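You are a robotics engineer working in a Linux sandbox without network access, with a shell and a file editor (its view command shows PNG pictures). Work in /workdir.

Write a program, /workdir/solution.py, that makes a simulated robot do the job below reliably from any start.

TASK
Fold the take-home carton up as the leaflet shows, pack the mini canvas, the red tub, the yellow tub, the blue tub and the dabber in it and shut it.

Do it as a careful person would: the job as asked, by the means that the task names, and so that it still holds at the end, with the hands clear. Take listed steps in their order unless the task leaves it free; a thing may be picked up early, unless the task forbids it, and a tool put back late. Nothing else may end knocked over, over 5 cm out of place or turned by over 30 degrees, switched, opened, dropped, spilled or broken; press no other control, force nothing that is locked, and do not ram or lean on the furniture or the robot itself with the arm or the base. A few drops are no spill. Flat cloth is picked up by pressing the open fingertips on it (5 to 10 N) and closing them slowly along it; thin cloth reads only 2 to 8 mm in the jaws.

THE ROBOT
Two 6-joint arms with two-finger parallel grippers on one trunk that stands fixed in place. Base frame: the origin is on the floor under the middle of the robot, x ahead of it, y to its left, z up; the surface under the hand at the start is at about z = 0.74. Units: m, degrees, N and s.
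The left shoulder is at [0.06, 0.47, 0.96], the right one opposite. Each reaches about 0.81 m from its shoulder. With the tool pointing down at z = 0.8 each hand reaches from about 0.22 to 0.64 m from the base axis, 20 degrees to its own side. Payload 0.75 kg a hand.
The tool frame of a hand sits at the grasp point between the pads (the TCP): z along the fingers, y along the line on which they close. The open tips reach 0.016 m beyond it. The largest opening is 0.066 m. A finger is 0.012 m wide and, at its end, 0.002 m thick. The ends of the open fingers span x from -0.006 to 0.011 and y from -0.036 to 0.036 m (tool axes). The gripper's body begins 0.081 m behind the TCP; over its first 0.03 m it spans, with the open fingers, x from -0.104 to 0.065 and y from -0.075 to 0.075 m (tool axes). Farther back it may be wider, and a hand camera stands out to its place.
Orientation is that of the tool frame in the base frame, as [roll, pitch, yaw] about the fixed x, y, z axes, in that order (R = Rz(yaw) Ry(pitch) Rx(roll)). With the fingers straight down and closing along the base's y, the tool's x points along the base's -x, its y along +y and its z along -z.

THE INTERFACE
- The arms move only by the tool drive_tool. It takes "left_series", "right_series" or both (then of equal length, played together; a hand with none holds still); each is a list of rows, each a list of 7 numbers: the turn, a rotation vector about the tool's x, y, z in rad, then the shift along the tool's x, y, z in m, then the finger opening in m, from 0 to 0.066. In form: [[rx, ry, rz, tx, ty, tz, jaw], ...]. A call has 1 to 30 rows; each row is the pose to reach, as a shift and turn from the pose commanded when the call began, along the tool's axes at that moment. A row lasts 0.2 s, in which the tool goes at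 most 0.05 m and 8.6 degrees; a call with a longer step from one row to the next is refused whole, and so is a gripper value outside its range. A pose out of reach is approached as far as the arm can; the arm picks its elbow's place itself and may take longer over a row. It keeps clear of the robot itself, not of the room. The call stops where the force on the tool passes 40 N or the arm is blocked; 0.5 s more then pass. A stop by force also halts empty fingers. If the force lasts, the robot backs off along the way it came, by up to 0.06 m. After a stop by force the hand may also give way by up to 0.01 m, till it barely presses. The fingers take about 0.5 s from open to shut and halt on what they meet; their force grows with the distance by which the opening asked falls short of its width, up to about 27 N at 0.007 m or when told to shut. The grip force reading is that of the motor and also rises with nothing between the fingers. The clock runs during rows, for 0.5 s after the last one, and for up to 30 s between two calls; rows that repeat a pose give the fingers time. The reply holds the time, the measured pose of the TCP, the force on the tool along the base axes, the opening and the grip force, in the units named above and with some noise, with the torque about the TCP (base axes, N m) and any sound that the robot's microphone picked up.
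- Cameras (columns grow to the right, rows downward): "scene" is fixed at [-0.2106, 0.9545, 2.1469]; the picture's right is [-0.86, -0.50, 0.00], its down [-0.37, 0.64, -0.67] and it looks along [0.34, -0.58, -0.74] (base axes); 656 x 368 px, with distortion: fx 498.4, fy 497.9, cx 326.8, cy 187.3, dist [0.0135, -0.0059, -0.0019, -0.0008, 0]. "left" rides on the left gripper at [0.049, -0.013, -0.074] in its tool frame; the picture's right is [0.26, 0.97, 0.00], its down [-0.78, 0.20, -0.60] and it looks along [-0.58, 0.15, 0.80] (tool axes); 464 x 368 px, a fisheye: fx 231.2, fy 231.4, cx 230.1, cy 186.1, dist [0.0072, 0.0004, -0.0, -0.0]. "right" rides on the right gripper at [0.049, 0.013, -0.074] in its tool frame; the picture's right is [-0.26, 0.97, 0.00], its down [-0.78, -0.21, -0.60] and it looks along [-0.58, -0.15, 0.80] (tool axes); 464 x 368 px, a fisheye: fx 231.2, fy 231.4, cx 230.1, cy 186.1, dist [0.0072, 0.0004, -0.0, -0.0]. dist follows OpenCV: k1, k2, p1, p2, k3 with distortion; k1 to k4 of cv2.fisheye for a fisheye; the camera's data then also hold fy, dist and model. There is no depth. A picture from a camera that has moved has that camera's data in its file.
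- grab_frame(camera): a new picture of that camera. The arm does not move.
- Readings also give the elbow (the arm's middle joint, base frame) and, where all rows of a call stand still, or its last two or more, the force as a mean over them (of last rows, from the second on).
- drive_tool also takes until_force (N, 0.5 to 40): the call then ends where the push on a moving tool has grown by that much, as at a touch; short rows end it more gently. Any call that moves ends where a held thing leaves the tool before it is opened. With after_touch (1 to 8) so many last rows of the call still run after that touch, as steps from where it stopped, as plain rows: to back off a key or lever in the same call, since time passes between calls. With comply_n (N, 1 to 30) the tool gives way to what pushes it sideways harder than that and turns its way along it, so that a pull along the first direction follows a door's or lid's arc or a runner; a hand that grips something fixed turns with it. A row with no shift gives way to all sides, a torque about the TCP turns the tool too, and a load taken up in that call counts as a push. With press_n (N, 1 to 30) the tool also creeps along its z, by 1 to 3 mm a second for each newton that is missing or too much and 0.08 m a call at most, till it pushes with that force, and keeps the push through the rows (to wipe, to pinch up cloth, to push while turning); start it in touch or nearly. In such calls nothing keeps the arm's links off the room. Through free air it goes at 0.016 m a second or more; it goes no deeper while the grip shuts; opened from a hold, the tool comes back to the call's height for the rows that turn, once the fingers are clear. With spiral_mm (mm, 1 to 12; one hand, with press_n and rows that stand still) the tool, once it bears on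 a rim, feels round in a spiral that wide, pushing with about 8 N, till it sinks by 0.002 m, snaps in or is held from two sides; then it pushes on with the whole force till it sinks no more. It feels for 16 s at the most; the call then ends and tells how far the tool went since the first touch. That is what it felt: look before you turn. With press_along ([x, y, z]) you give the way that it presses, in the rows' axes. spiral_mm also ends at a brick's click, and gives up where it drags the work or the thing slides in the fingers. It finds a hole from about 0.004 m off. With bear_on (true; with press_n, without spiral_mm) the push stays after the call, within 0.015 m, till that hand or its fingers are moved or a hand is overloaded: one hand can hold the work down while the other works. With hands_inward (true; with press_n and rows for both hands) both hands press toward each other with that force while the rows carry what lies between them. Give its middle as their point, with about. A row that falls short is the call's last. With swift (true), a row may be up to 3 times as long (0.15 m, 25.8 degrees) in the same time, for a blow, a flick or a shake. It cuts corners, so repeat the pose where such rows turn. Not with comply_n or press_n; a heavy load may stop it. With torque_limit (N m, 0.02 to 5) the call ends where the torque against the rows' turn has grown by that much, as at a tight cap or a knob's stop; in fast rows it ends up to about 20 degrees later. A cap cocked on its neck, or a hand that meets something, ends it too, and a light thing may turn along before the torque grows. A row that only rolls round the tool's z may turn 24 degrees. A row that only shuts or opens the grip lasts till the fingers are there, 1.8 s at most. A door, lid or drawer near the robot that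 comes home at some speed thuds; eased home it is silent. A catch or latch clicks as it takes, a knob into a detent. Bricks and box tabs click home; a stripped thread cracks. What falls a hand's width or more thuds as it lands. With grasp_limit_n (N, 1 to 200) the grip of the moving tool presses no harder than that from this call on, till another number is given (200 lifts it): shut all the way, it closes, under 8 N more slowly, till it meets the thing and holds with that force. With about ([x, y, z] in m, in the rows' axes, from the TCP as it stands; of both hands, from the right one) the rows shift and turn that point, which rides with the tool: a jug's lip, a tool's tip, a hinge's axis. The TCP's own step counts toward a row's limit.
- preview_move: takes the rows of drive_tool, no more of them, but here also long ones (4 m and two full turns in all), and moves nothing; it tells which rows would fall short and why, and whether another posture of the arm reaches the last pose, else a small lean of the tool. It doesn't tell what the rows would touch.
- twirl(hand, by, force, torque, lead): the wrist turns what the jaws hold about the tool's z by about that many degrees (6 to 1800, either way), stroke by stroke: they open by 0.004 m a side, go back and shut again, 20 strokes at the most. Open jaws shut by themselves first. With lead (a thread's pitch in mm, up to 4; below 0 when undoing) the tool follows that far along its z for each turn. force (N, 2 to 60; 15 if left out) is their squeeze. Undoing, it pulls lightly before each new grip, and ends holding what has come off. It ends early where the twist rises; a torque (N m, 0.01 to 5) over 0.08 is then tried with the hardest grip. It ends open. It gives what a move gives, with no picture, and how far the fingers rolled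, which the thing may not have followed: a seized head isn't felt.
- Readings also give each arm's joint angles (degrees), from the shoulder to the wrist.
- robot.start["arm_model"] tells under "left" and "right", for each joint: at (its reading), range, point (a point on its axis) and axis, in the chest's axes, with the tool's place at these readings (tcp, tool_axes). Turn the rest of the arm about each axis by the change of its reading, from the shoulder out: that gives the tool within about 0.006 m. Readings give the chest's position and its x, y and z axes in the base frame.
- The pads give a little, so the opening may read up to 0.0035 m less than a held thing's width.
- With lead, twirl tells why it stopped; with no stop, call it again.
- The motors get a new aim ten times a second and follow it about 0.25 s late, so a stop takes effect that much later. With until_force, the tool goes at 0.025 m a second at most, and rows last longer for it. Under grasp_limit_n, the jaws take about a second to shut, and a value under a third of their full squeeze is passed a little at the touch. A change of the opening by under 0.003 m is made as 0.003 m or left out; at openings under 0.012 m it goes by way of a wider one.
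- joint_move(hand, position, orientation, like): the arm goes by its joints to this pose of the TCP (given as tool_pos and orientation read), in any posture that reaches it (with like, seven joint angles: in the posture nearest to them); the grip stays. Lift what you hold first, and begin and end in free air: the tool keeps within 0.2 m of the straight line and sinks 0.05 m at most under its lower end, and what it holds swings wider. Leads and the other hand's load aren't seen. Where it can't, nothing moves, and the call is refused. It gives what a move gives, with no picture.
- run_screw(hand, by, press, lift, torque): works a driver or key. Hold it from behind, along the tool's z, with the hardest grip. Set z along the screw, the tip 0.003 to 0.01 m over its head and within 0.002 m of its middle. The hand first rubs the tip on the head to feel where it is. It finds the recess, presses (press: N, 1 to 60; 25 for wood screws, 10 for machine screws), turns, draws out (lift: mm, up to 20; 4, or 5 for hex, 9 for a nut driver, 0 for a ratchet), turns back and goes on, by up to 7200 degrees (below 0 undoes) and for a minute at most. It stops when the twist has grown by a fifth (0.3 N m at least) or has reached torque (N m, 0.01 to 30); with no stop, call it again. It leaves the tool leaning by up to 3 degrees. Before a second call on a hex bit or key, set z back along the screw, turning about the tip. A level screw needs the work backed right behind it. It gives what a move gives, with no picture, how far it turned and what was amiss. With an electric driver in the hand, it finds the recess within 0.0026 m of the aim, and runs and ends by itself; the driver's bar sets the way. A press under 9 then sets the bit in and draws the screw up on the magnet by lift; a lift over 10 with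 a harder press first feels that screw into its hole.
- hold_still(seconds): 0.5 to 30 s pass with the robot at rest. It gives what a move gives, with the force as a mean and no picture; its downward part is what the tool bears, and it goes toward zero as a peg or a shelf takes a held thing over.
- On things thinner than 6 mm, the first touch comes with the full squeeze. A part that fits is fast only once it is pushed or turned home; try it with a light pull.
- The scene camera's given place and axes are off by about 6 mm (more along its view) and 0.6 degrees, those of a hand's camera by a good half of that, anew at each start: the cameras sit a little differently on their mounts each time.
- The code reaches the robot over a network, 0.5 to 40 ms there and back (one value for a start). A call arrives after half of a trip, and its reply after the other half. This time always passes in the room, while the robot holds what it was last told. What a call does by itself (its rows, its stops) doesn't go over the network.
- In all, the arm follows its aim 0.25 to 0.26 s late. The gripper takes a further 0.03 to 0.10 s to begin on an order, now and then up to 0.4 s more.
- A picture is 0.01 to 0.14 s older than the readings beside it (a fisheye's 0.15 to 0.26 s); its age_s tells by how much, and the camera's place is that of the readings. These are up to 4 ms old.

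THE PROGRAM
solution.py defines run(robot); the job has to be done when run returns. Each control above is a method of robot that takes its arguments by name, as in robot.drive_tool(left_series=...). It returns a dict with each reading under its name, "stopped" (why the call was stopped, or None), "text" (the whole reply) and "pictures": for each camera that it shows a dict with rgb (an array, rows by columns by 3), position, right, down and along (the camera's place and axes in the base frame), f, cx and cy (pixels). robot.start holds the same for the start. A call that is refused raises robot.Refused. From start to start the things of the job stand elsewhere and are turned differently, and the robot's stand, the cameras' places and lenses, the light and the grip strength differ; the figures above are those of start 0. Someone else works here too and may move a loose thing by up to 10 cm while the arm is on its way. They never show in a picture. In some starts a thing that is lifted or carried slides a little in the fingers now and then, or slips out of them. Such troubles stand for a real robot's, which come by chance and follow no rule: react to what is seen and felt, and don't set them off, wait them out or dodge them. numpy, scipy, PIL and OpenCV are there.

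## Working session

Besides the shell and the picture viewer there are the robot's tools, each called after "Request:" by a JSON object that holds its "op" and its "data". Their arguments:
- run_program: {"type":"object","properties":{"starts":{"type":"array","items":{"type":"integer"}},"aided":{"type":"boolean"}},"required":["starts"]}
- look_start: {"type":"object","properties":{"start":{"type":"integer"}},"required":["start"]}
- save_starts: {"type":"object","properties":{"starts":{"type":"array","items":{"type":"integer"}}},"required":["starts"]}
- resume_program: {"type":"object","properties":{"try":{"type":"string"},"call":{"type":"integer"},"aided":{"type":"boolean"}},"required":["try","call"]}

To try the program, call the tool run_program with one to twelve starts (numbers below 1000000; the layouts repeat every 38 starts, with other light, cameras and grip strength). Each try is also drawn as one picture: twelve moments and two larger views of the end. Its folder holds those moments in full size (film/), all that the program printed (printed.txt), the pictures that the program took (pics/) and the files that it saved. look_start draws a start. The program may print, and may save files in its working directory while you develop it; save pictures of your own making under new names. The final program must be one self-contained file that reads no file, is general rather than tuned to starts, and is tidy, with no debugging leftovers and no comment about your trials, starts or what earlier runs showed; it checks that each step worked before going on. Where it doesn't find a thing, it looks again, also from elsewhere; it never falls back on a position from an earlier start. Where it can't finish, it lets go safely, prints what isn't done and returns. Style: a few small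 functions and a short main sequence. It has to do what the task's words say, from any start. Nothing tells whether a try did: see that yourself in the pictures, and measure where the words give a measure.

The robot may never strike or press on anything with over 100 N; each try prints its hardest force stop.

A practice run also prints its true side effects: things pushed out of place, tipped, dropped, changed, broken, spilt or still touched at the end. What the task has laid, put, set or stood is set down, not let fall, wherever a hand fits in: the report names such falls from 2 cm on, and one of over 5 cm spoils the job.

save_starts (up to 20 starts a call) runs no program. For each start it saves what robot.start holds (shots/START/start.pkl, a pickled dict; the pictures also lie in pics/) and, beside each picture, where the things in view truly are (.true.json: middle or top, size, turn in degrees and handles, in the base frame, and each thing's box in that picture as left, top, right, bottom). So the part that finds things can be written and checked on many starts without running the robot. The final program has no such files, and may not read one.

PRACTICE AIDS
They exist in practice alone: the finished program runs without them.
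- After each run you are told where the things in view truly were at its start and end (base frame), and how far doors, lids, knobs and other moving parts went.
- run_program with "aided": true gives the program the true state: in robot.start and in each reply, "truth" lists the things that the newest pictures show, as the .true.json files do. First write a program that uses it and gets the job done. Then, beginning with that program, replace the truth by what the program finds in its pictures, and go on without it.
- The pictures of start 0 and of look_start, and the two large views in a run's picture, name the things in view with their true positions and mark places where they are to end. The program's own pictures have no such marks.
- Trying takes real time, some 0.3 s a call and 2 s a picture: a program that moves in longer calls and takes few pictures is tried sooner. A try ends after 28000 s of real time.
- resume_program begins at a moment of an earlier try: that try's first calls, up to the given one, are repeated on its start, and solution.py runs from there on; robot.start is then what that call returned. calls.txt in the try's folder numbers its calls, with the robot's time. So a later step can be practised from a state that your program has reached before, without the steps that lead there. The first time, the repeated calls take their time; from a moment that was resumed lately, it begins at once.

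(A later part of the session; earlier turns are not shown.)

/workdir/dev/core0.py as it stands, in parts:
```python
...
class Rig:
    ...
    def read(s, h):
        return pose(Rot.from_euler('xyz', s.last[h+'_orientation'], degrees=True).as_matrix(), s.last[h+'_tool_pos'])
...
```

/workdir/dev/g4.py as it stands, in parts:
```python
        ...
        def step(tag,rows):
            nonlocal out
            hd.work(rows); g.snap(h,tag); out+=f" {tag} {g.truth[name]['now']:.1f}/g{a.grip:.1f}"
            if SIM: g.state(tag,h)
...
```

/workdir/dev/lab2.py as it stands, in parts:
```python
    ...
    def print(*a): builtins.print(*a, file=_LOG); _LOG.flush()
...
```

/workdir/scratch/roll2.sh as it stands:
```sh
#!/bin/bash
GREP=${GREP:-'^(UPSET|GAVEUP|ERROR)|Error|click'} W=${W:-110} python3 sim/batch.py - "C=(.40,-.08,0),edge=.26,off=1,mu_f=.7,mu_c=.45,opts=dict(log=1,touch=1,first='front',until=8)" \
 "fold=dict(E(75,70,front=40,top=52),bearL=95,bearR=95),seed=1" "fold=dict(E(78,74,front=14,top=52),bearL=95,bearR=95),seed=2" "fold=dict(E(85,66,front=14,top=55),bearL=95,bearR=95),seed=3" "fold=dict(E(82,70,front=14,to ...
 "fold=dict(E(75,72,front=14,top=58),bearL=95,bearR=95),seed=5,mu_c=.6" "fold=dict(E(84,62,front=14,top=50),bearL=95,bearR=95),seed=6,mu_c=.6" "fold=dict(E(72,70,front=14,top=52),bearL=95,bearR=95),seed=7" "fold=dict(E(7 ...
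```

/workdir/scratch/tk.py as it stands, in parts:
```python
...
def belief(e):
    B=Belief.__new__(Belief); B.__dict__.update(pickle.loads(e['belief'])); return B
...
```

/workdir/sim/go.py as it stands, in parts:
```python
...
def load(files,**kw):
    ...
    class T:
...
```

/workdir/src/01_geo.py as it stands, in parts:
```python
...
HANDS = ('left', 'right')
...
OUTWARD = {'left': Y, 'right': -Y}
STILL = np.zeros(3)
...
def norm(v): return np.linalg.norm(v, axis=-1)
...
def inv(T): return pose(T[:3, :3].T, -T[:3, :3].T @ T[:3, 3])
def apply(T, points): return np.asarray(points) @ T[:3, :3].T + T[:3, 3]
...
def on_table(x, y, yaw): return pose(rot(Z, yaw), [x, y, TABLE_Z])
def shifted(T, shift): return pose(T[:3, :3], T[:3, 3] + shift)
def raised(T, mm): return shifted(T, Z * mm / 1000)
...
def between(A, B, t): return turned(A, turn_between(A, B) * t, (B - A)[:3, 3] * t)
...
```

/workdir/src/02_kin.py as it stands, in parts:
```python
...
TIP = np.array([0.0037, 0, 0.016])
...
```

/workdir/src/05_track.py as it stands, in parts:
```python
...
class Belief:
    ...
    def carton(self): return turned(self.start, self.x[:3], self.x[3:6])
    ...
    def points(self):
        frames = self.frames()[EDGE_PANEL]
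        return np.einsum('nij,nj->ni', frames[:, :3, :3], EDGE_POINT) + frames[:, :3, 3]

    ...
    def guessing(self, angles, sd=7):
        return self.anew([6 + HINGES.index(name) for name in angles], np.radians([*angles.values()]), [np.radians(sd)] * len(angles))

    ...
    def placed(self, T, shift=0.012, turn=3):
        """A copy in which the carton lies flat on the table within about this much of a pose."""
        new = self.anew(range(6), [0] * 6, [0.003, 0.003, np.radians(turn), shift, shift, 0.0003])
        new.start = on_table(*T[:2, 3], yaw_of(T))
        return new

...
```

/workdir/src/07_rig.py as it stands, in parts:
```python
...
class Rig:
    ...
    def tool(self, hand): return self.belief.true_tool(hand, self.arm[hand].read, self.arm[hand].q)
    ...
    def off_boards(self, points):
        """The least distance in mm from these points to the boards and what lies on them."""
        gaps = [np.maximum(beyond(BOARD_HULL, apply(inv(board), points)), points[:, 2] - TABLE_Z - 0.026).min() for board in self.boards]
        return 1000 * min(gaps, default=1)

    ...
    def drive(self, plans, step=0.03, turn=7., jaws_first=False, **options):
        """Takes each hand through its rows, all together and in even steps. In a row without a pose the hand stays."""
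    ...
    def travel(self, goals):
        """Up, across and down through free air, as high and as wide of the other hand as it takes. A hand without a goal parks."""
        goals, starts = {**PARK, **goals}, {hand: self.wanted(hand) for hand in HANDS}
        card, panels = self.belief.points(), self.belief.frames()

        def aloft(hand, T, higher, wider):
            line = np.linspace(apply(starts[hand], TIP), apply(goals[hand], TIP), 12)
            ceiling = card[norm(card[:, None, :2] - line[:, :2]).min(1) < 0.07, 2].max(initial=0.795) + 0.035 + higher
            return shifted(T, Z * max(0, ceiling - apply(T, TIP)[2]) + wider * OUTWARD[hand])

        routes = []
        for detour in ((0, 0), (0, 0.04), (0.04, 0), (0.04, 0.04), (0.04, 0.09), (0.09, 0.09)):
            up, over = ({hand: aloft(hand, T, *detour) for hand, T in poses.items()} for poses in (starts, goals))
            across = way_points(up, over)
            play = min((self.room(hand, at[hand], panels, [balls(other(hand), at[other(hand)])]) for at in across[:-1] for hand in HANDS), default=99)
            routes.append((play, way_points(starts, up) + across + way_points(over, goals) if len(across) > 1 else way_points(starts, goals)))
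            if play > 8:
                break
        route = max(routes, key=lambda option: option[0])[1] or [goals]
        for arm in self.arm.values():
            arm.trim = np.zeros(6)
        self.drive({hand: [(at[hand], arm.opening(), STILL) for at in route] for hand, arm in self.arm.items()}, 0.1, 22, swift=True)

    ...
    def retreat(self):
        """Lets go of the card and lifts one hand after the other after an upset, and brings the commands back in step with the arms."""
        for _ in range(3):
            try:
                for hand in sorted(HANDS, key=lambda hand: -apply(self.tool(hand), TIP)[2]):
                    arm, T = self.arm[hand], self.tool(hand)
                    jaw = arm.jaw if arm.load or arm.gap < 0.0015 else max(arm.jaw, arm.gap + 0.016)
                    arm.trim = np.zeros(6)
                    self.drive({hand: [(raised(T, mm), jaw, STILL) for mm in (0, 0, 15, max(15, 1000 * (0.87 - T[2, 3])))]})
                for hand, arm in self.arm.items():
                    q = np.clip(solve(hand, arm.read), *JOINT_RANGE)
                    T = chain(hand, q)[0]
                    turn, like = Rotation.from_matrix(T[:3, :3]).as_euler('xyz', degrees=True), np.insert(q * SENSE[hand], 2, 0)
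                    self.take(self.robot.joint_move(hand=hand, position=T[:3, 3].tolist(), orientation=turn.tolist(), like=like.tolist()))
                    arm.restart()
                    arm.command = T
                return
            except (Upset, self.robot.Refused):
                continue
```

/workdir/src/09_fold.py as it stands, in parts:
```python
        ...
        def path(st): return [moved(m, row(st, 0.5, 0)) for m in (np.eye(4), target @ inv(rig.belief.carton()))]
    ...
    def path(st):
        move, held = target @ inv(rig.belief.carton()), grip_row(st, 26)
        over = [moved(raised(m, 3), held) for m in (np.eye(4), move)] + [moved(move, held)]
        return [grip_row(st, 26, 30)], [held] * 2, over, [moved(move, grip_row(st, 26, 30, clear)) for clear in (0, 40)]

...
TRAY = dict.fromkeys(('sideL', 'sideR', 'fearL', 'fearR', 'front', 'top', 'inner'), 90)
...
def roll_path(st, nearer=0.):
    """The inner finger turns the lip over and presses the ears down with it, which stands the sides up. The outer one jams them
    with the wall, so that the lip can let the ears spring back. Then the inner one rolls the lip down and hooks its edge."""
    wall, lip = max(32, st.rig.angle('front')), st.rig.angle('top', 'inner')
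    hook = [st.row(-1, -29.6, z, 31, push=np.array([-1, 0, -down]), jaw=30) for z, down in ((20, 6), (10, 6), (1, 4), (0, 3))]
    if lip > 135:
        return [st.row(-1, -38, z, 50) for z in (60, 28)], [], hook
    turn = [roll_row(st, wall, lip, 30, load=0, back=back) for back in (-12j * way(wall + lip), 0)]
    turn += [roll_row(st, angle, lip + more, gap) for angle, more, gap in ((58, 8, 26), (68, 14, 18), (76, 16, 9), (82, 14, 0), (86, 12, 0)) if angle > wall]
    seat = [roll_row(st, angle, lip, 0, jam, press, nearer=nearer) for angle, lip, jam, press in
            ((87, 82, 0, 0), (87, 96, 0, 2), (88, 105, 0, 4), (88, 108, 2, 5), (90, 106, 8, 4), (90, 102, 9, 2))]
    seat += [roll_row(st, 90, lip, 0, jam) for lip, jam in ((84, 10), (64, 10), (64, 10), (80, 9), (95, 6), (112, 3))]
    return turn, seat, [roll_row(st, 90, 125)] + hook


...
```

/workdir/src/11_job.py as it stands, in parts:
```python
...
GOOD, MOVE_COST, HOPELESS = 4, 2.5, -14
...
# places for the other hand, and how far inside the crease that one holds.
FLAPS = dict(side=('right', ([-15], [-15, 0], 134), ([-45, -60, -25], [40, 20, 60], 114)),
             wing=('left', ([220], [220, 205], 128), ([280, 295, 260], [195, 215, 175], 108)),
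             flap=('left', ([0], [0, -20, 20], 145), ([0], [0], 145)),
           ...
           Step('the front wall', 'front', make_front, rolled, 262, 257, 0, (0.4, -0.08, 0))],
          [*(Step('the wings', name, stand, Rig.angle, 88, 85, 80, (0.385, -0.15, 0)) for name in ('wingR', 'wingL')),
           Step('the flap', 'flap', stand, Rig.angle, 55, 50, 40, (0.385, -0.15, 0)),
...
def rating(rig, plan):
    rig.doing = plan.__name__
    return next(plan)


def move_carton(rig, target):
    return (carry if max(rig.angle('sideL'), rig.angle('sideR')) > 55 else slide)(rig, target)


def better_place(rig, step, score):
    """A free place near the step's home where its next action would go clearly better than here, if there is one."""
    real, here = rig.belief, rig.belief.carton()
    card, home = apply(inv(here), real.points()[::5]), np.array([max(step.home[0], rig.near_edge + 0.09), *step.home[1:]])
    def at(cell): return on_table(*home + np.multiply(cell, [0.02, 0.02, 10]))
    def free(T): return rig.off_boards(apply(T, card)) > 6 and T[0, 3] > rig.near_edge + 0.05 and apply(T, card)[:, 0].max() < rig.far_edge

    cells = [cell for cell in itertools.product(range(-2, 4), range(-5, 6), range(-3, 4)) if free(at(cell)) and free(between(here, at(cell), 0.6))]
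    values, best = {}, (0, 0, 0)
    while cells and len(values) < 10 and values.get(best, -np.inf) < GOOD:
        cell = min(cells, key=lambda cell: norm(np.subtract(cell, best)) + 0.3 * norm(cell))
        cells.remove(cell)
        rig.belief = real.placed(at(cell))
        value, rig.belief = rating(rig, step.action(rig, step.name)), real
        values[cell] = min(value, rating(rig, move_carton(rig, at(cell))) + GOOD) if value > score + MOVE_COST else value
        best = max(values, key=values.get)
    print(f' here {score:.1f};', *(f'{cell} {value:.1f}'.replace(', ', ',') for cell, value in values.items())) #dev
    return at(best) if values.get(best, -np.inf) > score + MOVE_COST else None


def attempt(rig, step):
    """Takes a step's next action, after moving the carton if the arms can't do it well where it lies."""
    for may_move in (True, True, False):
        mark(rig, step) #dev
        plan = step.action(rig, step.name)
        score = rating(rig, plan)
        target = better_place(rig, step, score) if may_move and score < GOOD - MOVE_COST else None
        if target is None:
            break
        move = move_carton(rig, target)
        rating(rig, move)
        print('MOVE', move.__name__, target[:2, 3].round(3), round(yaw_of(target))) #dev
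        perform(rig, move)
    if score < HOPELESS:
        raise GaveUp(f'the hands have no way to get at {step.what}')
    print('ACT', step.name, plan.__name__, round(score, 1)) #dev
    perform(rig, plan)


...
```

```bash
cd /workdir; python3 - <<'E'
p='src/09_fold.py'; s=open(p).read()
s=s.replace("((58, 8, 26), (68, 14, 18), (76, 16, 9), (82, 14, 0), (86, 12, 0))","((58, 8, 26), (68, 14, 18), (76, 16, 9), (80, 19, 2))")
s=s.replace("((87, 82, 0, 0), (87, 96, 0, 2), (88, 105, 0, 4), (88, 108, 2, 5), (90, 106, 8, 4), (90, 102, 9, 2))","((82, 86, 0, 0), (83, 99, 0, 2), (84, 107, 0, 4), (87, 108, 2, 4), (90, 106, 8, 4), (90, 102, 9, 2))")
open(p,'w').write(s)
E
bash scratch/roll2.sh "fold=dict(E(73,76,front=14,top=58),bearL=95,bearR=95),seed=9,mu_c=.15" "fold=dict(E(70,76,front=14,top=58),bearL=95,bearR=95),seed=10,mu_c=.25"; for k in 8 9; do grep -h ' over ' scratch/batch$k.txt | sed 's/| \[0.*//' | cut -c1-150; done; sed -n 1,22p sim/sim.py | grep -n DEF | cut -c1-600
```

```text
--0 (E(75,70,front=40,top=52),bearR=95),seed=1: t=41 peak 25 front=90 top=90 inner=90 sideL=90 fearL=90 sideR=90 fearR=90 |    !! 30 heard: click, click
--1 (E(78,74,front=14,top=52),bearR=95),seed=2: t=49 peak 26 front=90 top=90 inner=90 sideL=90 fearL=90 sideR=90 fearR=90 |    !! 36 heard: click, click
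--2 (E(85,66,front=14,top=55),bearR=95),seed=3: t=51 peak 26 front=90 top=90 inner=90 sideL=90 fearL=90 sideR=90 fearR=90 |    !! 38 heard: click, click
--3 (E(82,70,front=14,top=48),bearR=95),seed=4: t=49 peak 26 front=90 top=90 inner=90 sideL=90 fearL=90 sideR=90 fearR=90 |    !! 36 heard: click, click
--4 (E(75,72,front=14,top=58),bearR=95),seed=5,mu_c=.6: t=50 peak 25 front=90 top=90 inner=90 sideL=90 fearL=90 sideR=90 fearR=90 |    !! 37 heard: click, click
--5 (E(84,62,front=14,top=50),bearR=95),seed=6,mu_c=.6: t=50 peak 26 front=90 top=90 inner=90 sideL=90 fearL=90 sideR=90 fearR=90 |    !! 37 heard: click, click
--6 (E(72,70,front=14,top=52),bearR=95),seed=7: t=48 peak 26 front=90 top=90 inner=90 sideL=90 fearL=90 sideR=90 fearR=90 |    !! 37 heard: click, click
--7 (E(78,78,front=35,top=52),bearR=95),seed=8,mu_c=.3: t=40 peak 26 front=90 top=90 inner=90 sideL=90 fearL=90 sideR=90 fearR=90 |    !! 27 heard: click, click
--8 (E(73,76,front=14,top=58),bearR=95),seed=9,mu_c=.15: t=50 peak 26 front=90 top=90 inner=90 sideL=90 fearL=90 sideR=90 fearR=90 |    !! 36 heard: click, click
--9 (E(70,76,front=14,top=58),bearR=95),seed=10,mu_c=.25: t=48 peak 25 front=90 top=90 inner=90 sideL=90 fearL=90 sideR=90 fearR=90 |    !! 35 heard: click, click
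 #21 over | r [-7 -122  48] e[-2 3 -0] F[-4 -5 6] gap 56.7/0 | hold 23 | front=58 top=66 inner=2 sideL=73 fearL=77 sideR=73 fearR=77 
 #22 over | r [-7 -99 47] e[-2 -1 -1] F[-1 -1 -5] gap 46.9/0 | hold 23 | front=72 top=74 inner=4 sideL=75 fearL=92 sideR=75 fearR=92 
 #23 over | r [-7 -94 48] e[-2 -2 -1] F[-1 -1 -4] gap 39.5/0 | hold 23 | front=74 top=78 sideL=78 fearL=96 sideR=78 fearR=96 
 #24 over | r [-6 -93 44] e[-1 -3 -3] F[-0 -0 -1] gap 31.4/1 | hold 22 | top=95 inner=9 sideL=90 sideR=90 
 #25 over | r [-6 -87 44] e[-1 0 -2] F[-3 -5 14] gap 29.2/7 | hold 23 | front=84 top=93 inner=11 fearL=89 fearR=89 
 #26 over | r [-6 -82 44] e[-1 2 -1] F[5 -4 1] gap 30.2/4 | hold 24 | front=91 top=88 inner=6 
 #27 over | r [-7 -83 54] e[-1 2 4] F[0 -9 6] gap 44.3/2 | hold 24 | top=57 inner=0 sideL=85 fearL=96 sideR=85 fearR=96 
 #28 over | r [-6 -81 48] e[-1 3 1] F[-0 -6 -3] gap 39.0/1 | hold 24 | top=67 inner=3 sideL=83 fearL=106 sideR=83 fearR=106 
 #29 over | r [-6 -83 43] e[-1 2 -0] F[-4 -4 11] gap 28.7/0 | hold 22 | top=94 inner=10 sideL=90 fearL=90 sideR=90 fearR=90 
 #30 over | r [-4 -82 24] e[0 1 1] F[-3 -3 11] gap 30.5/2 | hold 21 | inner=47 
 #31 over | r [-5 -81  4] e[0 1 -0] F[-2 -2 9] gap 31.2/5 | hold 21 | front=88 top=91 inner=58 
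 #32 over | r [-5 -81  4] e[0 1 1] F[-1 -1 8] gap 31.3/5 | hold 21 | 
 #20 over | r [-7 -122  48] e[-2 3 -0] F[-4 -5 6] gap 56.6/0 | hold 22 | front=57 top=66 inner=2 fearL=76 fearR=76 
 #21 over | r [-7 -99 47] e[-2 -1 -1] F[-1 -1 -5] gap 47.0/0 | hold 21 | front=71 top=74 inner=4 fearL=94 fearR=94 
 #22 over | r [-7 -94 48] e[-2 -2 -1] F[-1 -1 -4] gap 39.5/0 | hold 21 | front=73 top=78 sideL=73 fearL=101 sideR=73 fearR=101 
 #23 over | r [-6 -93 45] e[-1 -3 -2] F[-0 -1 0] gap 31.4/1 | hold 21 | front=75 top=92 inner=7 sideL=86 fearL=108 sideR=86 fearR=108 
 #24 over | r [-6 -89 44] e[-1 -1 -2] F[-4 -7 15] gap 29.5/8 | hold 21 | front=81 inner=11 sideL=90 fearL=89 sideR=90 fearR=89 
 #25 over | r [-6 -82 44] e[-1 3 -2] F[4 -5 2] gap 30.3/4 | hold 23 | front=91 top=87 inner=6 fearL=93 fearR=93 
 #26 over | r [-6 -83 54] e[-1 2 3] F[-1 -10  7] gap 44.3/2 | hold 23 | top=57 inner=0 sideL=84 fearL=97 sideR=84 fearR=97 
 #27 over | r [-6 -81 48] e[-1 3 0] F[-0 -7 -3] gap 39.0/1 | hold 22 | top=66 inner=3 sideL=83 fearL=106 sideR=83 fearR=106 
 #28 over | r [-5 -82 45] e[-1 2 1] F[-5 -5 12] gap 28.7/0 | hold 20 | top=88 inner=9 sideL=90 fearL=101 sideR=90 fearR=101 
 #29 over | r [-5 -82 24] e[0 1 0] F[-3 -4 11] gap 30.4/2 | hold 19 | front=88 top=95 inner=47 fearL=90 fearR=90 
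 #30 over | r [-5 -81  3] e[-0 1 -1] F[-3 -3 8] gap 30.8/3 | hold 19 | top=93 inner=57 
 #31 over | r [-5 -81  3] e[-0 2 -0] F[-1 -1 5] gap 30.9/3 | hold 19 | 
12:DEF=dict(mu_f=.9,mu_t=.45,mu_c=.5,M0=.15,ear=1,limit=172,neg=-100,lid_latch=0,setk=.52,kp=[58,175,150,60,37,10.4],fr=[.2,2.6,1.3,.6,.25,.13],sag=.76,off=0.,edge=.28,C=(.40,-.08,0.),seed=0,items=None,boards=None)
```

```bash
cd /workdir; python3 - <<'E'
p='src/07_rig.py'; s=open(p).read()
s=s.replace('''        for _ in range(3):
            try:
                for hand in sorted(HANDS, key=lambda hand: -apply(self.tool(hand), TIP)[2]):''','''        for aside in (0, 0.04, 0.04, 0.04):
            try:
                for hand in sorted(HANDS, key=lambda hand: -apply(self.tool(hand), TIP)[2]):''')
s=s.replace('''                    arm.trim = np.zeros(6)
                    self.drive({hand: [(raised(T, mm), jaw, STILL) for mm in (0, 0, 15, max(15, 1000 * (0.87 - T[2, 3])))]})''','''                    top = shifted(raised(T, max(15, 1000 * (0.87 - T[2, 3]))), aside * (X * (T[0, 3] < 0.34) + 0.4 * OUTWARD[hand]))
                    arm.trim = np.zeros(6)
                    self.drive({hand: [(at, jaw, STILL) for at in (T, T, raised(T, 15), top)]})''')
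open(p,'w').write(s)
p='src/11_job.py'; s=open(p).read()
a=s.index('def better_place'); b=s.index('def attempt')
s=s[:a]+'''def better_place(rig, step, score):
    """A place near the step's home where its next action would go clearly better than here, if there is one.
    Where room is short, the card may nudge a board."""
    real, here = rig.belief, rig.belief.carton()
    card, home = apply(inv(here), real.points()[::5]), np.array([max(step.home[0], rig.near_edge + 0.09), *step.home[1:]])
    def at(cell): return on_table(*home + np.multiply(cell, [0.02, 0.02, 10]))
    def fits(T): return T[0, 3] > rig.near_edge + 0.05 and apply(T, card)[:, 0].max() < rig.far_edge
    def crowding(T): return max(0, 6 - min(rig.off_boards(apply(between(here, T, t), card)) for t in (0.6, 1))) / 5

    prices = {cell: crowding(at(cell)) for cell in itertools.product(range(-2, 4), range(-5, 6), range(-3, 4)) if fits(at(cell))}
    cells, values, best = [cell for cell in prices if prices[cell] < 4.5], {}, (0, 0, 0)
    while cells and len(values) < (10 if max(score, values.get(best, score)) > -1 else 30) and values.get(best, -np.inf) < GOOD:
        cell = min(cells, key=lambda cell: norm(np.subtract(cell, best)) + 0.3 * norm(cell) + 0.4 * prices[cell])
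        cells.remove(cell)
        rig.belief = real.placed(at(cell))
        value, rig.belief = rating(rig, step.action(rig, step.name)) - prices[cell], real
        values[cell] = min(value, rating(rig, move_carton(rig, at(cell))) + GOOD) if value > score + MOVE_COST else value
        best = max(values, key=values.get)
    print(f' here {score:.1f};', *(f'{cell} {value:.1f}'.replace(', ', ',') for cell, value in values.items())) #dev
    return at(best) if values.get(best, -np.inf) > score + MOVE_COST else None


'''+s[b:]
open(p,'w').write(s)
E
ls scratch/*.py | tr '\n' ' '; grep -n "BOARD" src/*.py | cut -c1-220; cat > scratch/home.py <<'E'
import sys; sys.path.insert(0,'/workdir/sim')
from go import *
from multiprocessing import Pool
def job(a):
    name,fold=a
    s,ns=load(['-'],C=(.39,-.12,0),edge=.25,fold=fold,opts=dict(log=0))
    g=ns['Lab'](ns['Counted'](s)); ns['setup'](g); g.belief=g.belief.guessing(fold,1); real=g.belief; out=[]
    for yaw in (-10,0,10):
        for x in (.365,.385,.405):
            row=[]
            for y in (-.17,-.15,-.13,-.11,-.09):
                g.belief=real.placed(ns['on_table'](x,y,yaw)); row.append('%5.1f'%ns['rating'](g,ns['stand'](g,name)))
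            out.append(f'{name} {fold.get(name,0):3d} yaw {yaw:3d} x {x} '+' '.join(row))
    return out
with Pool(2) as p:
    R=p.map(job,[('wingR',TRAY()),('wingR',TRAY(wingR=50)),('wingL',TRAY(wingR=92)),('wingL',TRAY(wingR=92,wingL=50))],1)
for rows in zip(*R): print(rows[0],*[' | '+r[-29:] for r in rows[1:]])
E
OMP_NUM_THREADS=1 python3 scratch/home.py | grep -v see
```

```text
scratch/09_jam.py scratch/armfit.py scratch/armfit2.py scratch/bundle.py scratch/conv.py scratch/edge.py scratch/el.py scratch/ev.py scratch/fing.py scratch/fing2.py scratch/flatfit.py scratch/fm.py scratch/fm2.py scratch/geo.py scratch/heal.py scratch/hold.py scratch/lay.py scratch/lib.py scratch/looks.py scratch/lv.py scratch/mend2.py scratch/nw.py scratch/p1.py scratch/p2.py scratch/p3.py scratch/p4.py scratch/pr.py scratch/pr2.py scratch/rd.py scratch/rect.py scratch/reg.py scratch/rl.py scratch/sf.py scratch/st.py scratch/t.py scratch/tb.py scratch/tilt.py scratch/tk.py scratch/top.py scratch/v.py scratch/w.py scratch/why.py scratch/z.py scratch/zoom.py src/06_find.py:22:BOARD = block(-120, 120, -45, 45, 0, 6)
src/06_find.py:23:BOARD_HULL = hull(BOARD[::2, :2])
src/07_rig.py:126:        gaps = [np.maximum(beyond(BOARD_HULL, apply(inv(board), points)), points[:, 2] - TABLE_Z - 0.026).min() for board in self.boards]
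src/11_job.py:67:        score, T = find([view], [('board', BOARD)], [0.48, 0, TABLE_Z] + 0.41 * OUTWARD[view.hand], 0.22, range(0, 180, 6), 0.004)
wingR   0 yaw -10 x 0.365 -36.2 -20.2  -2.5   1.4   4.7  |   4.4   6.5   8.0  10.1   8.6  |   0.4   0.5   0.6   0.7  -0.4  |  11.1  11.1  11.0  11.0   8.1
wingR   0 yaw -10 x 0.385 -52.8 -38.2 -33.0  -5.7  -0.4  |  -1.4   1.6   3.9   6.0   8.2  |   0.5   0.5   0.7  -0.1   0.0  |   9.6  11.1  11.0   8.9   5.7
wingR   0 yaw -10 x 0.405 -71.8 -57.6 -43.9 -35.8 -18.2  | -19.5  -9.6  -6.4  -3.0  -0.9  |   0.3   0.8   0.1   0.1   0.0  |  11.1  11.1   9.3   5.7   4.0
wingR   0 yaw   0 x 0.365   5.6   6.1   6.1   7.7   6.1  |   4.3  11.2   5.6   5.6   5.7  |  -0.0  -0.0  -0.0  -0.3  -0.0  |  -0.4  -0.4  -0.5  -0.5  -0.5
wingR   0 yaw   0 x 0.385   1.5   4.8   6.1   6.3   6.1  |  10.4  11.2  11.1   5.6   5.7  |   1.1   0.4   0.4   0.1   0.1  |   4.8   4.8   4.8   5.0   5.0
wingR   0 yaw   0 x 0.405  -3.9   0.4   3.7   4.2   6.4  |   9.1  10.6  11.1   9.9   4.0  |   0.1   0.1   0.8   0.1   0.1  |  11.1  11.2  10.3   6.8   5.6
wingR   0 yaw  10 x 0.365   0.5   0.3   1.7   5.2   5.5  |   4.3   4.3   3.9   3.9   4.0  | -15.5 -15.5 -15.5 -15.5 -15.5  | -16.4 -16.4 -16.4 -16.4 -16.4
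wingR   0 yaw  10 x 0.385   5.9   6.0   6.0   7.0   7.6  |   4.3   3.6   3.5   1.1   1.1  |  -7.3  -7.3  -7.3  -7.3  -7.3  |  -7.8  -7.8  -7.8  -7.8  -7.8
wingR   0 yaw  10 x 0.405   6.0   6.0   6.0   6.0   7.6  |   4.4   4.4   4.4   3.3   3.9  |   0.4  -0.3   0.2  -0.4  -1.0  |  -1.0  -1.0  -1.1  -1.1  -1.1
```

```bash
cd /workdir; cat > scratch/home2.py <<'E'
import sys; sys.path.insert(0,'/workdir/sim')
from go import *
s,ns=load(['-'],C=(.39,-.12,0),edge=.25,fold=TRAY(),opts=dict(log=0))
g=ns['Lab'](ns['Counted'](s)); ns['setup'](g); b0=g.belief
def show(name,fold,C,alongs,hold):
    g.belief=b0.guessing({**TRAY(wingL=0,wingR=0),**fold},1).placed(ns['on_table'](*C)); p=ns['lift'](g,name,'left',alongs,(name,*hold)); sc=ns['rating'](g,p); t=p.gi_frame.f_locals['team']
    print(name,fold,C,alongs,hold,'%.1f'%sc,*[f'| {x.hand[0]} a{x.along} l{x.lean} t{x.tilt} s{x.side} {x.score:.1f}' for x in (t.worker,t.holder)])
for C in ((.385,-.12,0),(.375,-.13,-8)):
    for hold in (([220,205],128),([205,190],128),([205,190],120),([205,190],136)):
        show('wingL',{},C,[220],hold); show('wingL',dict(wingR=92),C,[220],hold); show('wingR',dict(wingL=92),C,[220],hold)
E
OMP_NUM_THREADS=1 python3 scratch/home2.py | grep -v see
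```

```text
wingL {} (0.385, -0.12, 0) [220] ([220, 205], 128) 0.1 | l a220 l0 t-7 s1 7.3 | r a205 l-42 t-15 s-1 0.1
wingL {'wingR': 92} (0.385, -0.12, 0) [220] ([220, 205], 128) 0.1 | l a220 l0 t-7 s1 7.3 | r a205 l-42 t-15 s-1 0.1
wingR {'wingL': 92} (0.385, -0.12, 0) [220] ([220, 205], 128) 4.1 | l a220 l-16 t-7 s-1 4.1 | r a220 l30 t15 s-1 6.2
wingL {} (0.385, -0.12, 0) [220] ([205, 190], 128) 4.2 | l a220 l8 t-7 s1 4.2 | r a190 l-30 t0 s-1 6.1
wingL {'wingR': 92} (0.385, -0.12, 0) [220] ([205, 190], 128) 4.2 | l a220 l8 t-7 s1 4.2 | r a190 l-30 t0 s-1 6.1
wingR {'wingL': 92} (0.385, -0.12, 0) [220] ([205, 190], 128) 6.5 | l a220 l-16 t-7 s-1 6.5 | r a190 l30 t0 s1 8.3
wingL {} (0.385, -0.12, 0) [220] ([205, 190], 120) 3.4 | l a220 l0 t-7 s-1 9.2 | r a190 l-42 t0 s-1 3.4
wingL {'wingR': 92} (0.385, -0.12, 0) [220] ([205, 190], 120) 3.4 | l a220 l0 t-7 s-1 9.2 | r a190 l-42 t0 s-1 3.4
wingR {'wingL': 92} (0.385, -0.12, 0) [220] ([205, 190], 120) 4.8 | l a220 l-16 t-7 s-1 4.8 | r a190 l30 t0 s1 9.5
wingL {} (0.385, -0.12, 0) [220] ([205, 190], 136) 4.7 | l a220 l0 t-7 s1 6.5 | r a190 l-30 t0 s-1 4.7
wingL {'wingR': 92} (0.385, -0.12, 0) [220] ([205, 190], 136) 4.7 | l a220 l0 t-7 s1 6.5 | r a190 l-30 t0 s-1 4.7
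wingR {'wingL': 92} (0.385, -0.12, 0) [220] ([205, 190], 136) 7.0 | l a220 l-16 t-7 s-1 7.9 | r a190 l30 t0 s1 7.0
wingL {} (0.375, -0.13, -8) [220] ([220, 205], 128) 0.8 | l a220 l8 t-7 s1 8.5 | r a205 l-30 t0 s-1 0.8
wingL {'wingR': 92} (0.375, -0.13, -8) [220] ([220, 205], 128) 0.8 | l a220 l8 t-7 s1 8.5 | r a205 l-30 t0 s-1 0.8
wingR {'wingL': 92} (0.375, -0.13, -8) [220] ([220, 205], 128) -1.5 | l a220 l-16 t-7 s-1 -1.5 | r a220 l30 t15 s-1 6.4
wingL {} (0.375, -0.13, -8) [220] ([205, 190], 128) 4.4 | l a220 l8 t-7 s1 4.4 | r a190 l-30 t0 s-1 8.2
wingL {'wingR': 92} (0.375, -0.13, -8) [220] ([205, 190], 128) 4.4 | l a220 l8 t-7 s1 4.4 | r a190 l-30 t0 s-1 8.2
wingR {'wingL': 92} (0.375, -0.13, -8) [220] ([205, 190], 128) -1.5 | l a220 l-16 t-7 s-1 -1.5 | r a190 l30 t0 s1 8.2
wingL {} (0.375, -0.13, -8) [220] ([205, 190], 120) 3.4 | l a220 l0 t-7 s1 12.0 | r a190 l-42 t0 s-1 3.4
wingL {'wingR': 92} (0.375, -0.13, -8) [220] ([205, 190], 120) 3.4 | l a220 l0 t-7 s1 12.0 | r a190 l-42 t0 s-1 3.4
wingR {'wingL': 92} (0.375, -0.13, -8) [220] ([205, 190], 120) -1.5 | l a220 l-16 t-7 s-1 -1.5 | r a190 l30 t0 s1 9.4
wingL {} (0.375, -0.13, -8) [220] ([205, 190], 136) 6.6 | l a220 l8 t-7 s1 6.6 | r a190 l-30 t0 s-1 7.0
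wingL {'wingR': 92} (0.375, -0.13, -8) [220] ([205, 190], 136) 6.6 | l a220 l8 t-7 s1 6.6 | r a190 l-30 t0 s-1 7.0
wingR {'wingL': 92} (0.375, -0.13, -8) [220] ([205, 190], 136) -1.5 | l a220 l-16 t-7 s-1 -1.5 | r a190 l30 t0 s1 6.9
```

```bash
cd /workdir; sed -i "s/(\[-15\], \[-15, 0\], 134)/([-15], [-15, 0, 15], 134)/; s/(\[220\], \[220, 205\], 128)/([220], [205, 190], 132)/" src/11_job.py; OMP_NUM_THREADS=1 python3 scratch/home.py | grep -v see; grep -n "kp\b\|'kp'\|\"kp\"" sim/sim.py | cut -c1-80
```

```text
wingR   0 yaw -10 x 0.365 -36.2 -20.2  -2.5   1.4   4.7  |   4.4   6.5   8.0  10.1   8.6  |   3.9   5.5   5.5   5.5   1.6  |  11.1  11.1  11.0  11.0   8.1
wingR   0 yaw -10 x 0.385 -52.8 -38.2 -33.0  -5.7  -0.4  |  -1.4   1.6   3.9   6.0   8.2  |   7.5   6.9   5.5   2.4   1.8  |   9.6  11.1  11.0   8.9   5.7
wingR   0 yaw -10 x 0.405 -71.8 -57.6 -43.9 -35.8 -18.2  | -19.5  -9.6  -6.4  -3.0  -0.9  |   7.5   6.8   5.0   1.8   3.2  |  11.1  11.1   9.3   5.7   4.0
wingR   0 yaw   0 x 0.365   5.6   7.5   7.5   7.4   7.5  |   4.3  11.2   5.6   5.6   5.7  |  -0.0  -0.0  -0.0  -0.0  -0.0  |  -0.4  -0.4  -0.5  -0.5  -0.5
wingR   0 yaw   0 x 0.385   1.5   4.8   7.4   7.4   7.5  |  10.4  11.2  11.1   5.6   5.7  |   3.1   2.8   5.3   3.3   3.3  |   4.8   4.8   4.8   5.0   5.0
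wingR   0 yaw   0 x 0.405  -3.9   0.4   3.7   6.5   7.5  |   9.1  10.6  11.1   9.9   4.0  |   4.9   4.9   3.8   3.3   3.3  |  11.1  11.2  10.3   6.8   5.6
wingR   0 yaw  10 x 0.365   7.4   5.0   7.4   7.4   7.5  |   4.3   4.3   3.9   3.9   4.0  | -15.5 -15.5 -15.5 -15.5 -15.5  | -16.4 -16.4 -16.4 -16.4 -16.4
wingR   0 yaw  10 x 0.385   7.5   7.4   7.4   7.4   7.5  |   4.3   3.6   3.5   1.1   1.1  |  -7.3  -7.3  -7.3  -7.3  -7.3  |  -7.8  -7.8  -7.8  -7.8  -7.8
wingR   0 yaw  10 x 0.405   7.5   7.5   7.3   7.4   7.4  |   4.4   4.4   4.4   3.3   3.9  |   2.4   2.4   2.4   2.4   2.4  |  -1.0  -1.0  -1.1  -1.1  -1.1
12:DEF=dict(mu_f=.9,mu_t=.45,mu_c=.5,M0=.15,ear=1,limit=172,neg=-100,lid_latch=0
25:        def J(i,ax): return f'<joint name="{h}{i}" axis="{ax}" damping="{P["k
37:        act+= [f'<position joint="{h}{i}" kp="{P["kp"][i]}"/>' for i in range
106:        tau=s.d.actuator_force[u:u+6]+s.d.qfrc_applied[s.va[h]:s.va[h]+6]*.5
```

```bash
cd /workdir; sed -i "s/(0.385, -0.15, 0)/(0.39, -0.135, -1)/g" src/11_job.py; GREP='^(UPSET|GAVEUP|ERROR|ACT|MOVE)|Error' W=60 timeout 560 python3 sim/batch.py - "C=(.39,-.135,0),edge=.25,off=1,mu_f=.7,mu_c=.45,fold=TRAY(),opts=dict(log=1,first='wingR',upto='bearR',until=200)" "seed=1" "seed=2,kp=[50,140,120,50,30,9],fr=[.3,3.5,2,.9,.3,.15],M0=.19" "seed=3,fold=None,C=(.39,-.11,5),o=dict(first='sideR',upto='fearR')" "seed=4,fold=None,C=(.39,-.11,5),o=dict(first='sideR',upto='fearR'),kp=[50,140,120,50,30,9],fr=[.3,3.5,2,.9,.3,.15],M0=.19" | sed -e ':a;N;$!ba;s/\n   / | /g' | cut -c1-500; grep -hE ' (up|edge) ' scratch/batch1.txt | sed 's/| \[0.*//' | cut -c1-120 | head -40
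```

```text
--0 seed=1: t=211 at [ 0.399 -0.136] -0 peak 28 front=90 top=90 inner=90 flap=44 sideL=90 fearL=90 bearL=89 wingL=95 sideR=90 fearR=90 bearR=89 wingR=95 | ACT wingR lift 6.3 | ACT wingR lift 5.4 | ACT wingR lay 10.9 | ACT wingL lift 6.0 | ACT wingL lift 5.5 | ACT wingL lay 4.7 | ACT flap lift 5.9 | ACT flap lift 6.8 | ACT flap lift 8.4
--1 seed=2,kp=[50,140,120,50,30,9],fr=[.3,3.5,2,.9,.3,.15],M0=.19: t=209 at [ 0.392 -0.132] -2 peak 27 front=90 top=90 inner=90 sideL=90 fearL=90 bearL=89 wingL=95 sideR=90 fearR=90 bearR=89 wingR=86 | ACT wingR lift 6.0 | ACT wingR lift 5.8 | ACT wingR lift 6.7 | ACT wingR lay 10.2 | ACT wingR lay 11.2 | ACT wingR lay 4.7 | ACT wingL lift 4.2 | ACT wingL lift 6.1 | ACT wingL lay 11.1
--2 seed=3,fold=None,C=(.39,-.11,5),o=dict(first='sideR',upto='fearR'): t=129 at [ 0.394 -0.116] 5 peak 27 sideL=77 sideR=77 | ACT sideR lift 3.8 | ACT sideR lay 11.9 | ACT sideL lift 3.5 | ACT sideL lift 3.6 | ACT sideL lay 7.9
--3 seed=4,fold=None,C=(.39,-.11,5),o=dict(first='sideR',upto='fearR'),kp=[50,140,120,50,30,9],fr=[.3,3.5,2,.9,.3,.15],M0=.19: t=164 at [ 0.397 -0.116] 6 peak 27 sideL=77 sideR=76 | ACT sideR lift 4.0 | ACT sideR lift 4.1 | ACT sideR lay 11.6 | ACT sideR lay 12.0 | ACT sideL lift 3.5 | ACT sideL lift 3.8 | ACT sideL lay 9.0
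 #19 edge | l [96 216  6] e[-0 1 1] F[11 -1 0] gap 62.5/2 | hold 27 | front=90 top=90 inner=90 sideL=90 fearL=90 bearL=8
 #20 up | l [96 216  7] e[-0 1 -4] F[16 -5 -9] gap 63.0/4 | hold 26 | 
 #21 up 17 0.9 | l [96 216 13] e[0 1 -4] F[17 -6 -10] gap 63.2/4 | hold 26 | wingR=9 
 #22 up 27 1.9 | l [52 194 14] e[-39 -23 -10] F[6 -7 -8] gap 62.0/0 | hold 25 | wingR=1 
 #43 edge | l [96 216  5] e[-0 0 1] F[12 -0 2] gap 62.8/3 | hold 23 | 
 #44 up | l [96 216  5] e[-0 0 -4] F[17 -5 -8] gap 63.2/5 | hold 23 | 
 #45 up 17 1.1 | l [95 216 12] e[-0 0 -4] F[17 -5 -9] gap 63.3/5 | hold 23 | wingR=8 
 #46 up 28 1.9 | l [93 216 18] e[1 0 -4] F[17 -6 -9] gap 63.4/5 | hold 22 | wingR=17 
 #47 up 39 2.9 | l [44 194 17] e[-42 -23 -13] F[6 -6 -8] gap 62.0/0 | hold 22 | wingR=3 
 #68 edge | l [100 217  6] e[4 2 1] F[11 -1 1] gap 62.5/2 | hold 24 | 
 #69 up | l [96 216  7] e[0 1 -3] F[15 -5 -8] gap 62.9/4 | hold 24 | wingR=5 
 #70 up 21 0.7 | l [95 216 14] e[1 1 -3] F[15 -6 -9] gap 63.0/4 | hold 24 | wingR=14 
 #71 up 33 1.5 | l [92 216 21] e[2 1 -3] F[15 -6 -9] gap 63.0/4 | hold 24 | wingR=25 
 #72 up 46 2.4 | l [87 216 30] e[2 1 -2] F[14 -5 -8] gap 62.9/3 | hold 24 | wingR=40 
 #73 up 61 3.1 | l [81 216 36] e[5 1 1] F[14 -5 -7] gap 62.8/3 | hold 23 | wingR=52 
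 #74 up 79 4.1 | l [67 214 38] e[3 -1 3] F[13 -4 -5] gap 62.7/2 | hold 24 | wingR=72 
 #75 up 98 4.8 | l [56 214 35] e[2 -2 2] F[14 -5 -5] gap 62.8/3 | hold 23 | wingR=91 
 #154 edge | l [-95 220  5] e[1 4 1] F[-12  6 11] gap 63.0/4 | hold 23 | wingR=86 
 #155 up | l [-93 221  6] e[3 6 -5] F[-8 -1 -8] gap 63.1/4 | hold 22 | 
 #156 up 16 1.1 | l [-92 223 10] e[3 7 -6] F[-8 -1 -10] gap 63.0/4 | hold 22 | wingL=6 
 #157 up 25 2.3 | l [-90 225 14] e[3 9 -8] F[-7 -0 -11] gap 63.0/4 | hold 22 | wingL=11 
 #158 up 34 3.8 | l [-56 229 31] e[33 14 3] F[0 -0 -8] gap 62.0/0 | hold 21 | wingL=1 
 #178 edge | l [-95 224  5] e[1 3 2] F[-15  5 11] gap 63.2/5 | hold 23 | 
 #179 up | l [-94 225  5] e[2 4 -4] F[-10 -1 -7] gap 63.2/5 | hold 23 | 
 #180 up 19 0.9 | l [-92 226  9] e[2 5 -6] F[-9 -1 -10] gap 63.2/5 | hold 23 | wingL=8 
 #181 up 28 2.1 | l [-90 228 13] e[1 7 -8] F[-8 -1 -11] gap 63.1/4 | hold 23 | wingL=14 
 #182 up 37 3.8 | l [-88 229 19] e[1 8 -8] F[-9 -0 -10] gap 63.2/4 | hold 23 | wingL=23 
 #183 up 48 5.0 | l [-83 228 28] e[1 8 -5] F[-9 1 -8] gap 63.2/4 | hold 23 | wingL=37 
 #184 up 64 5.0 | l [-77 227 33] e[-3 6 -1] F[-12  6  6] gap 63.2/4 | hold 23 | wingL=49 
 #185 up 82 5.0 | l [-52 226 41] e[9 5 8] F[-11  7 11] gap 62.6/2 | hold 22 | wingL=90 
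 #186 up 98 2.5 | l [-51 225 36] e[2 4 4] F[-10  7 10] gap 62.7/2 | hold 22 | wingL=88 
```

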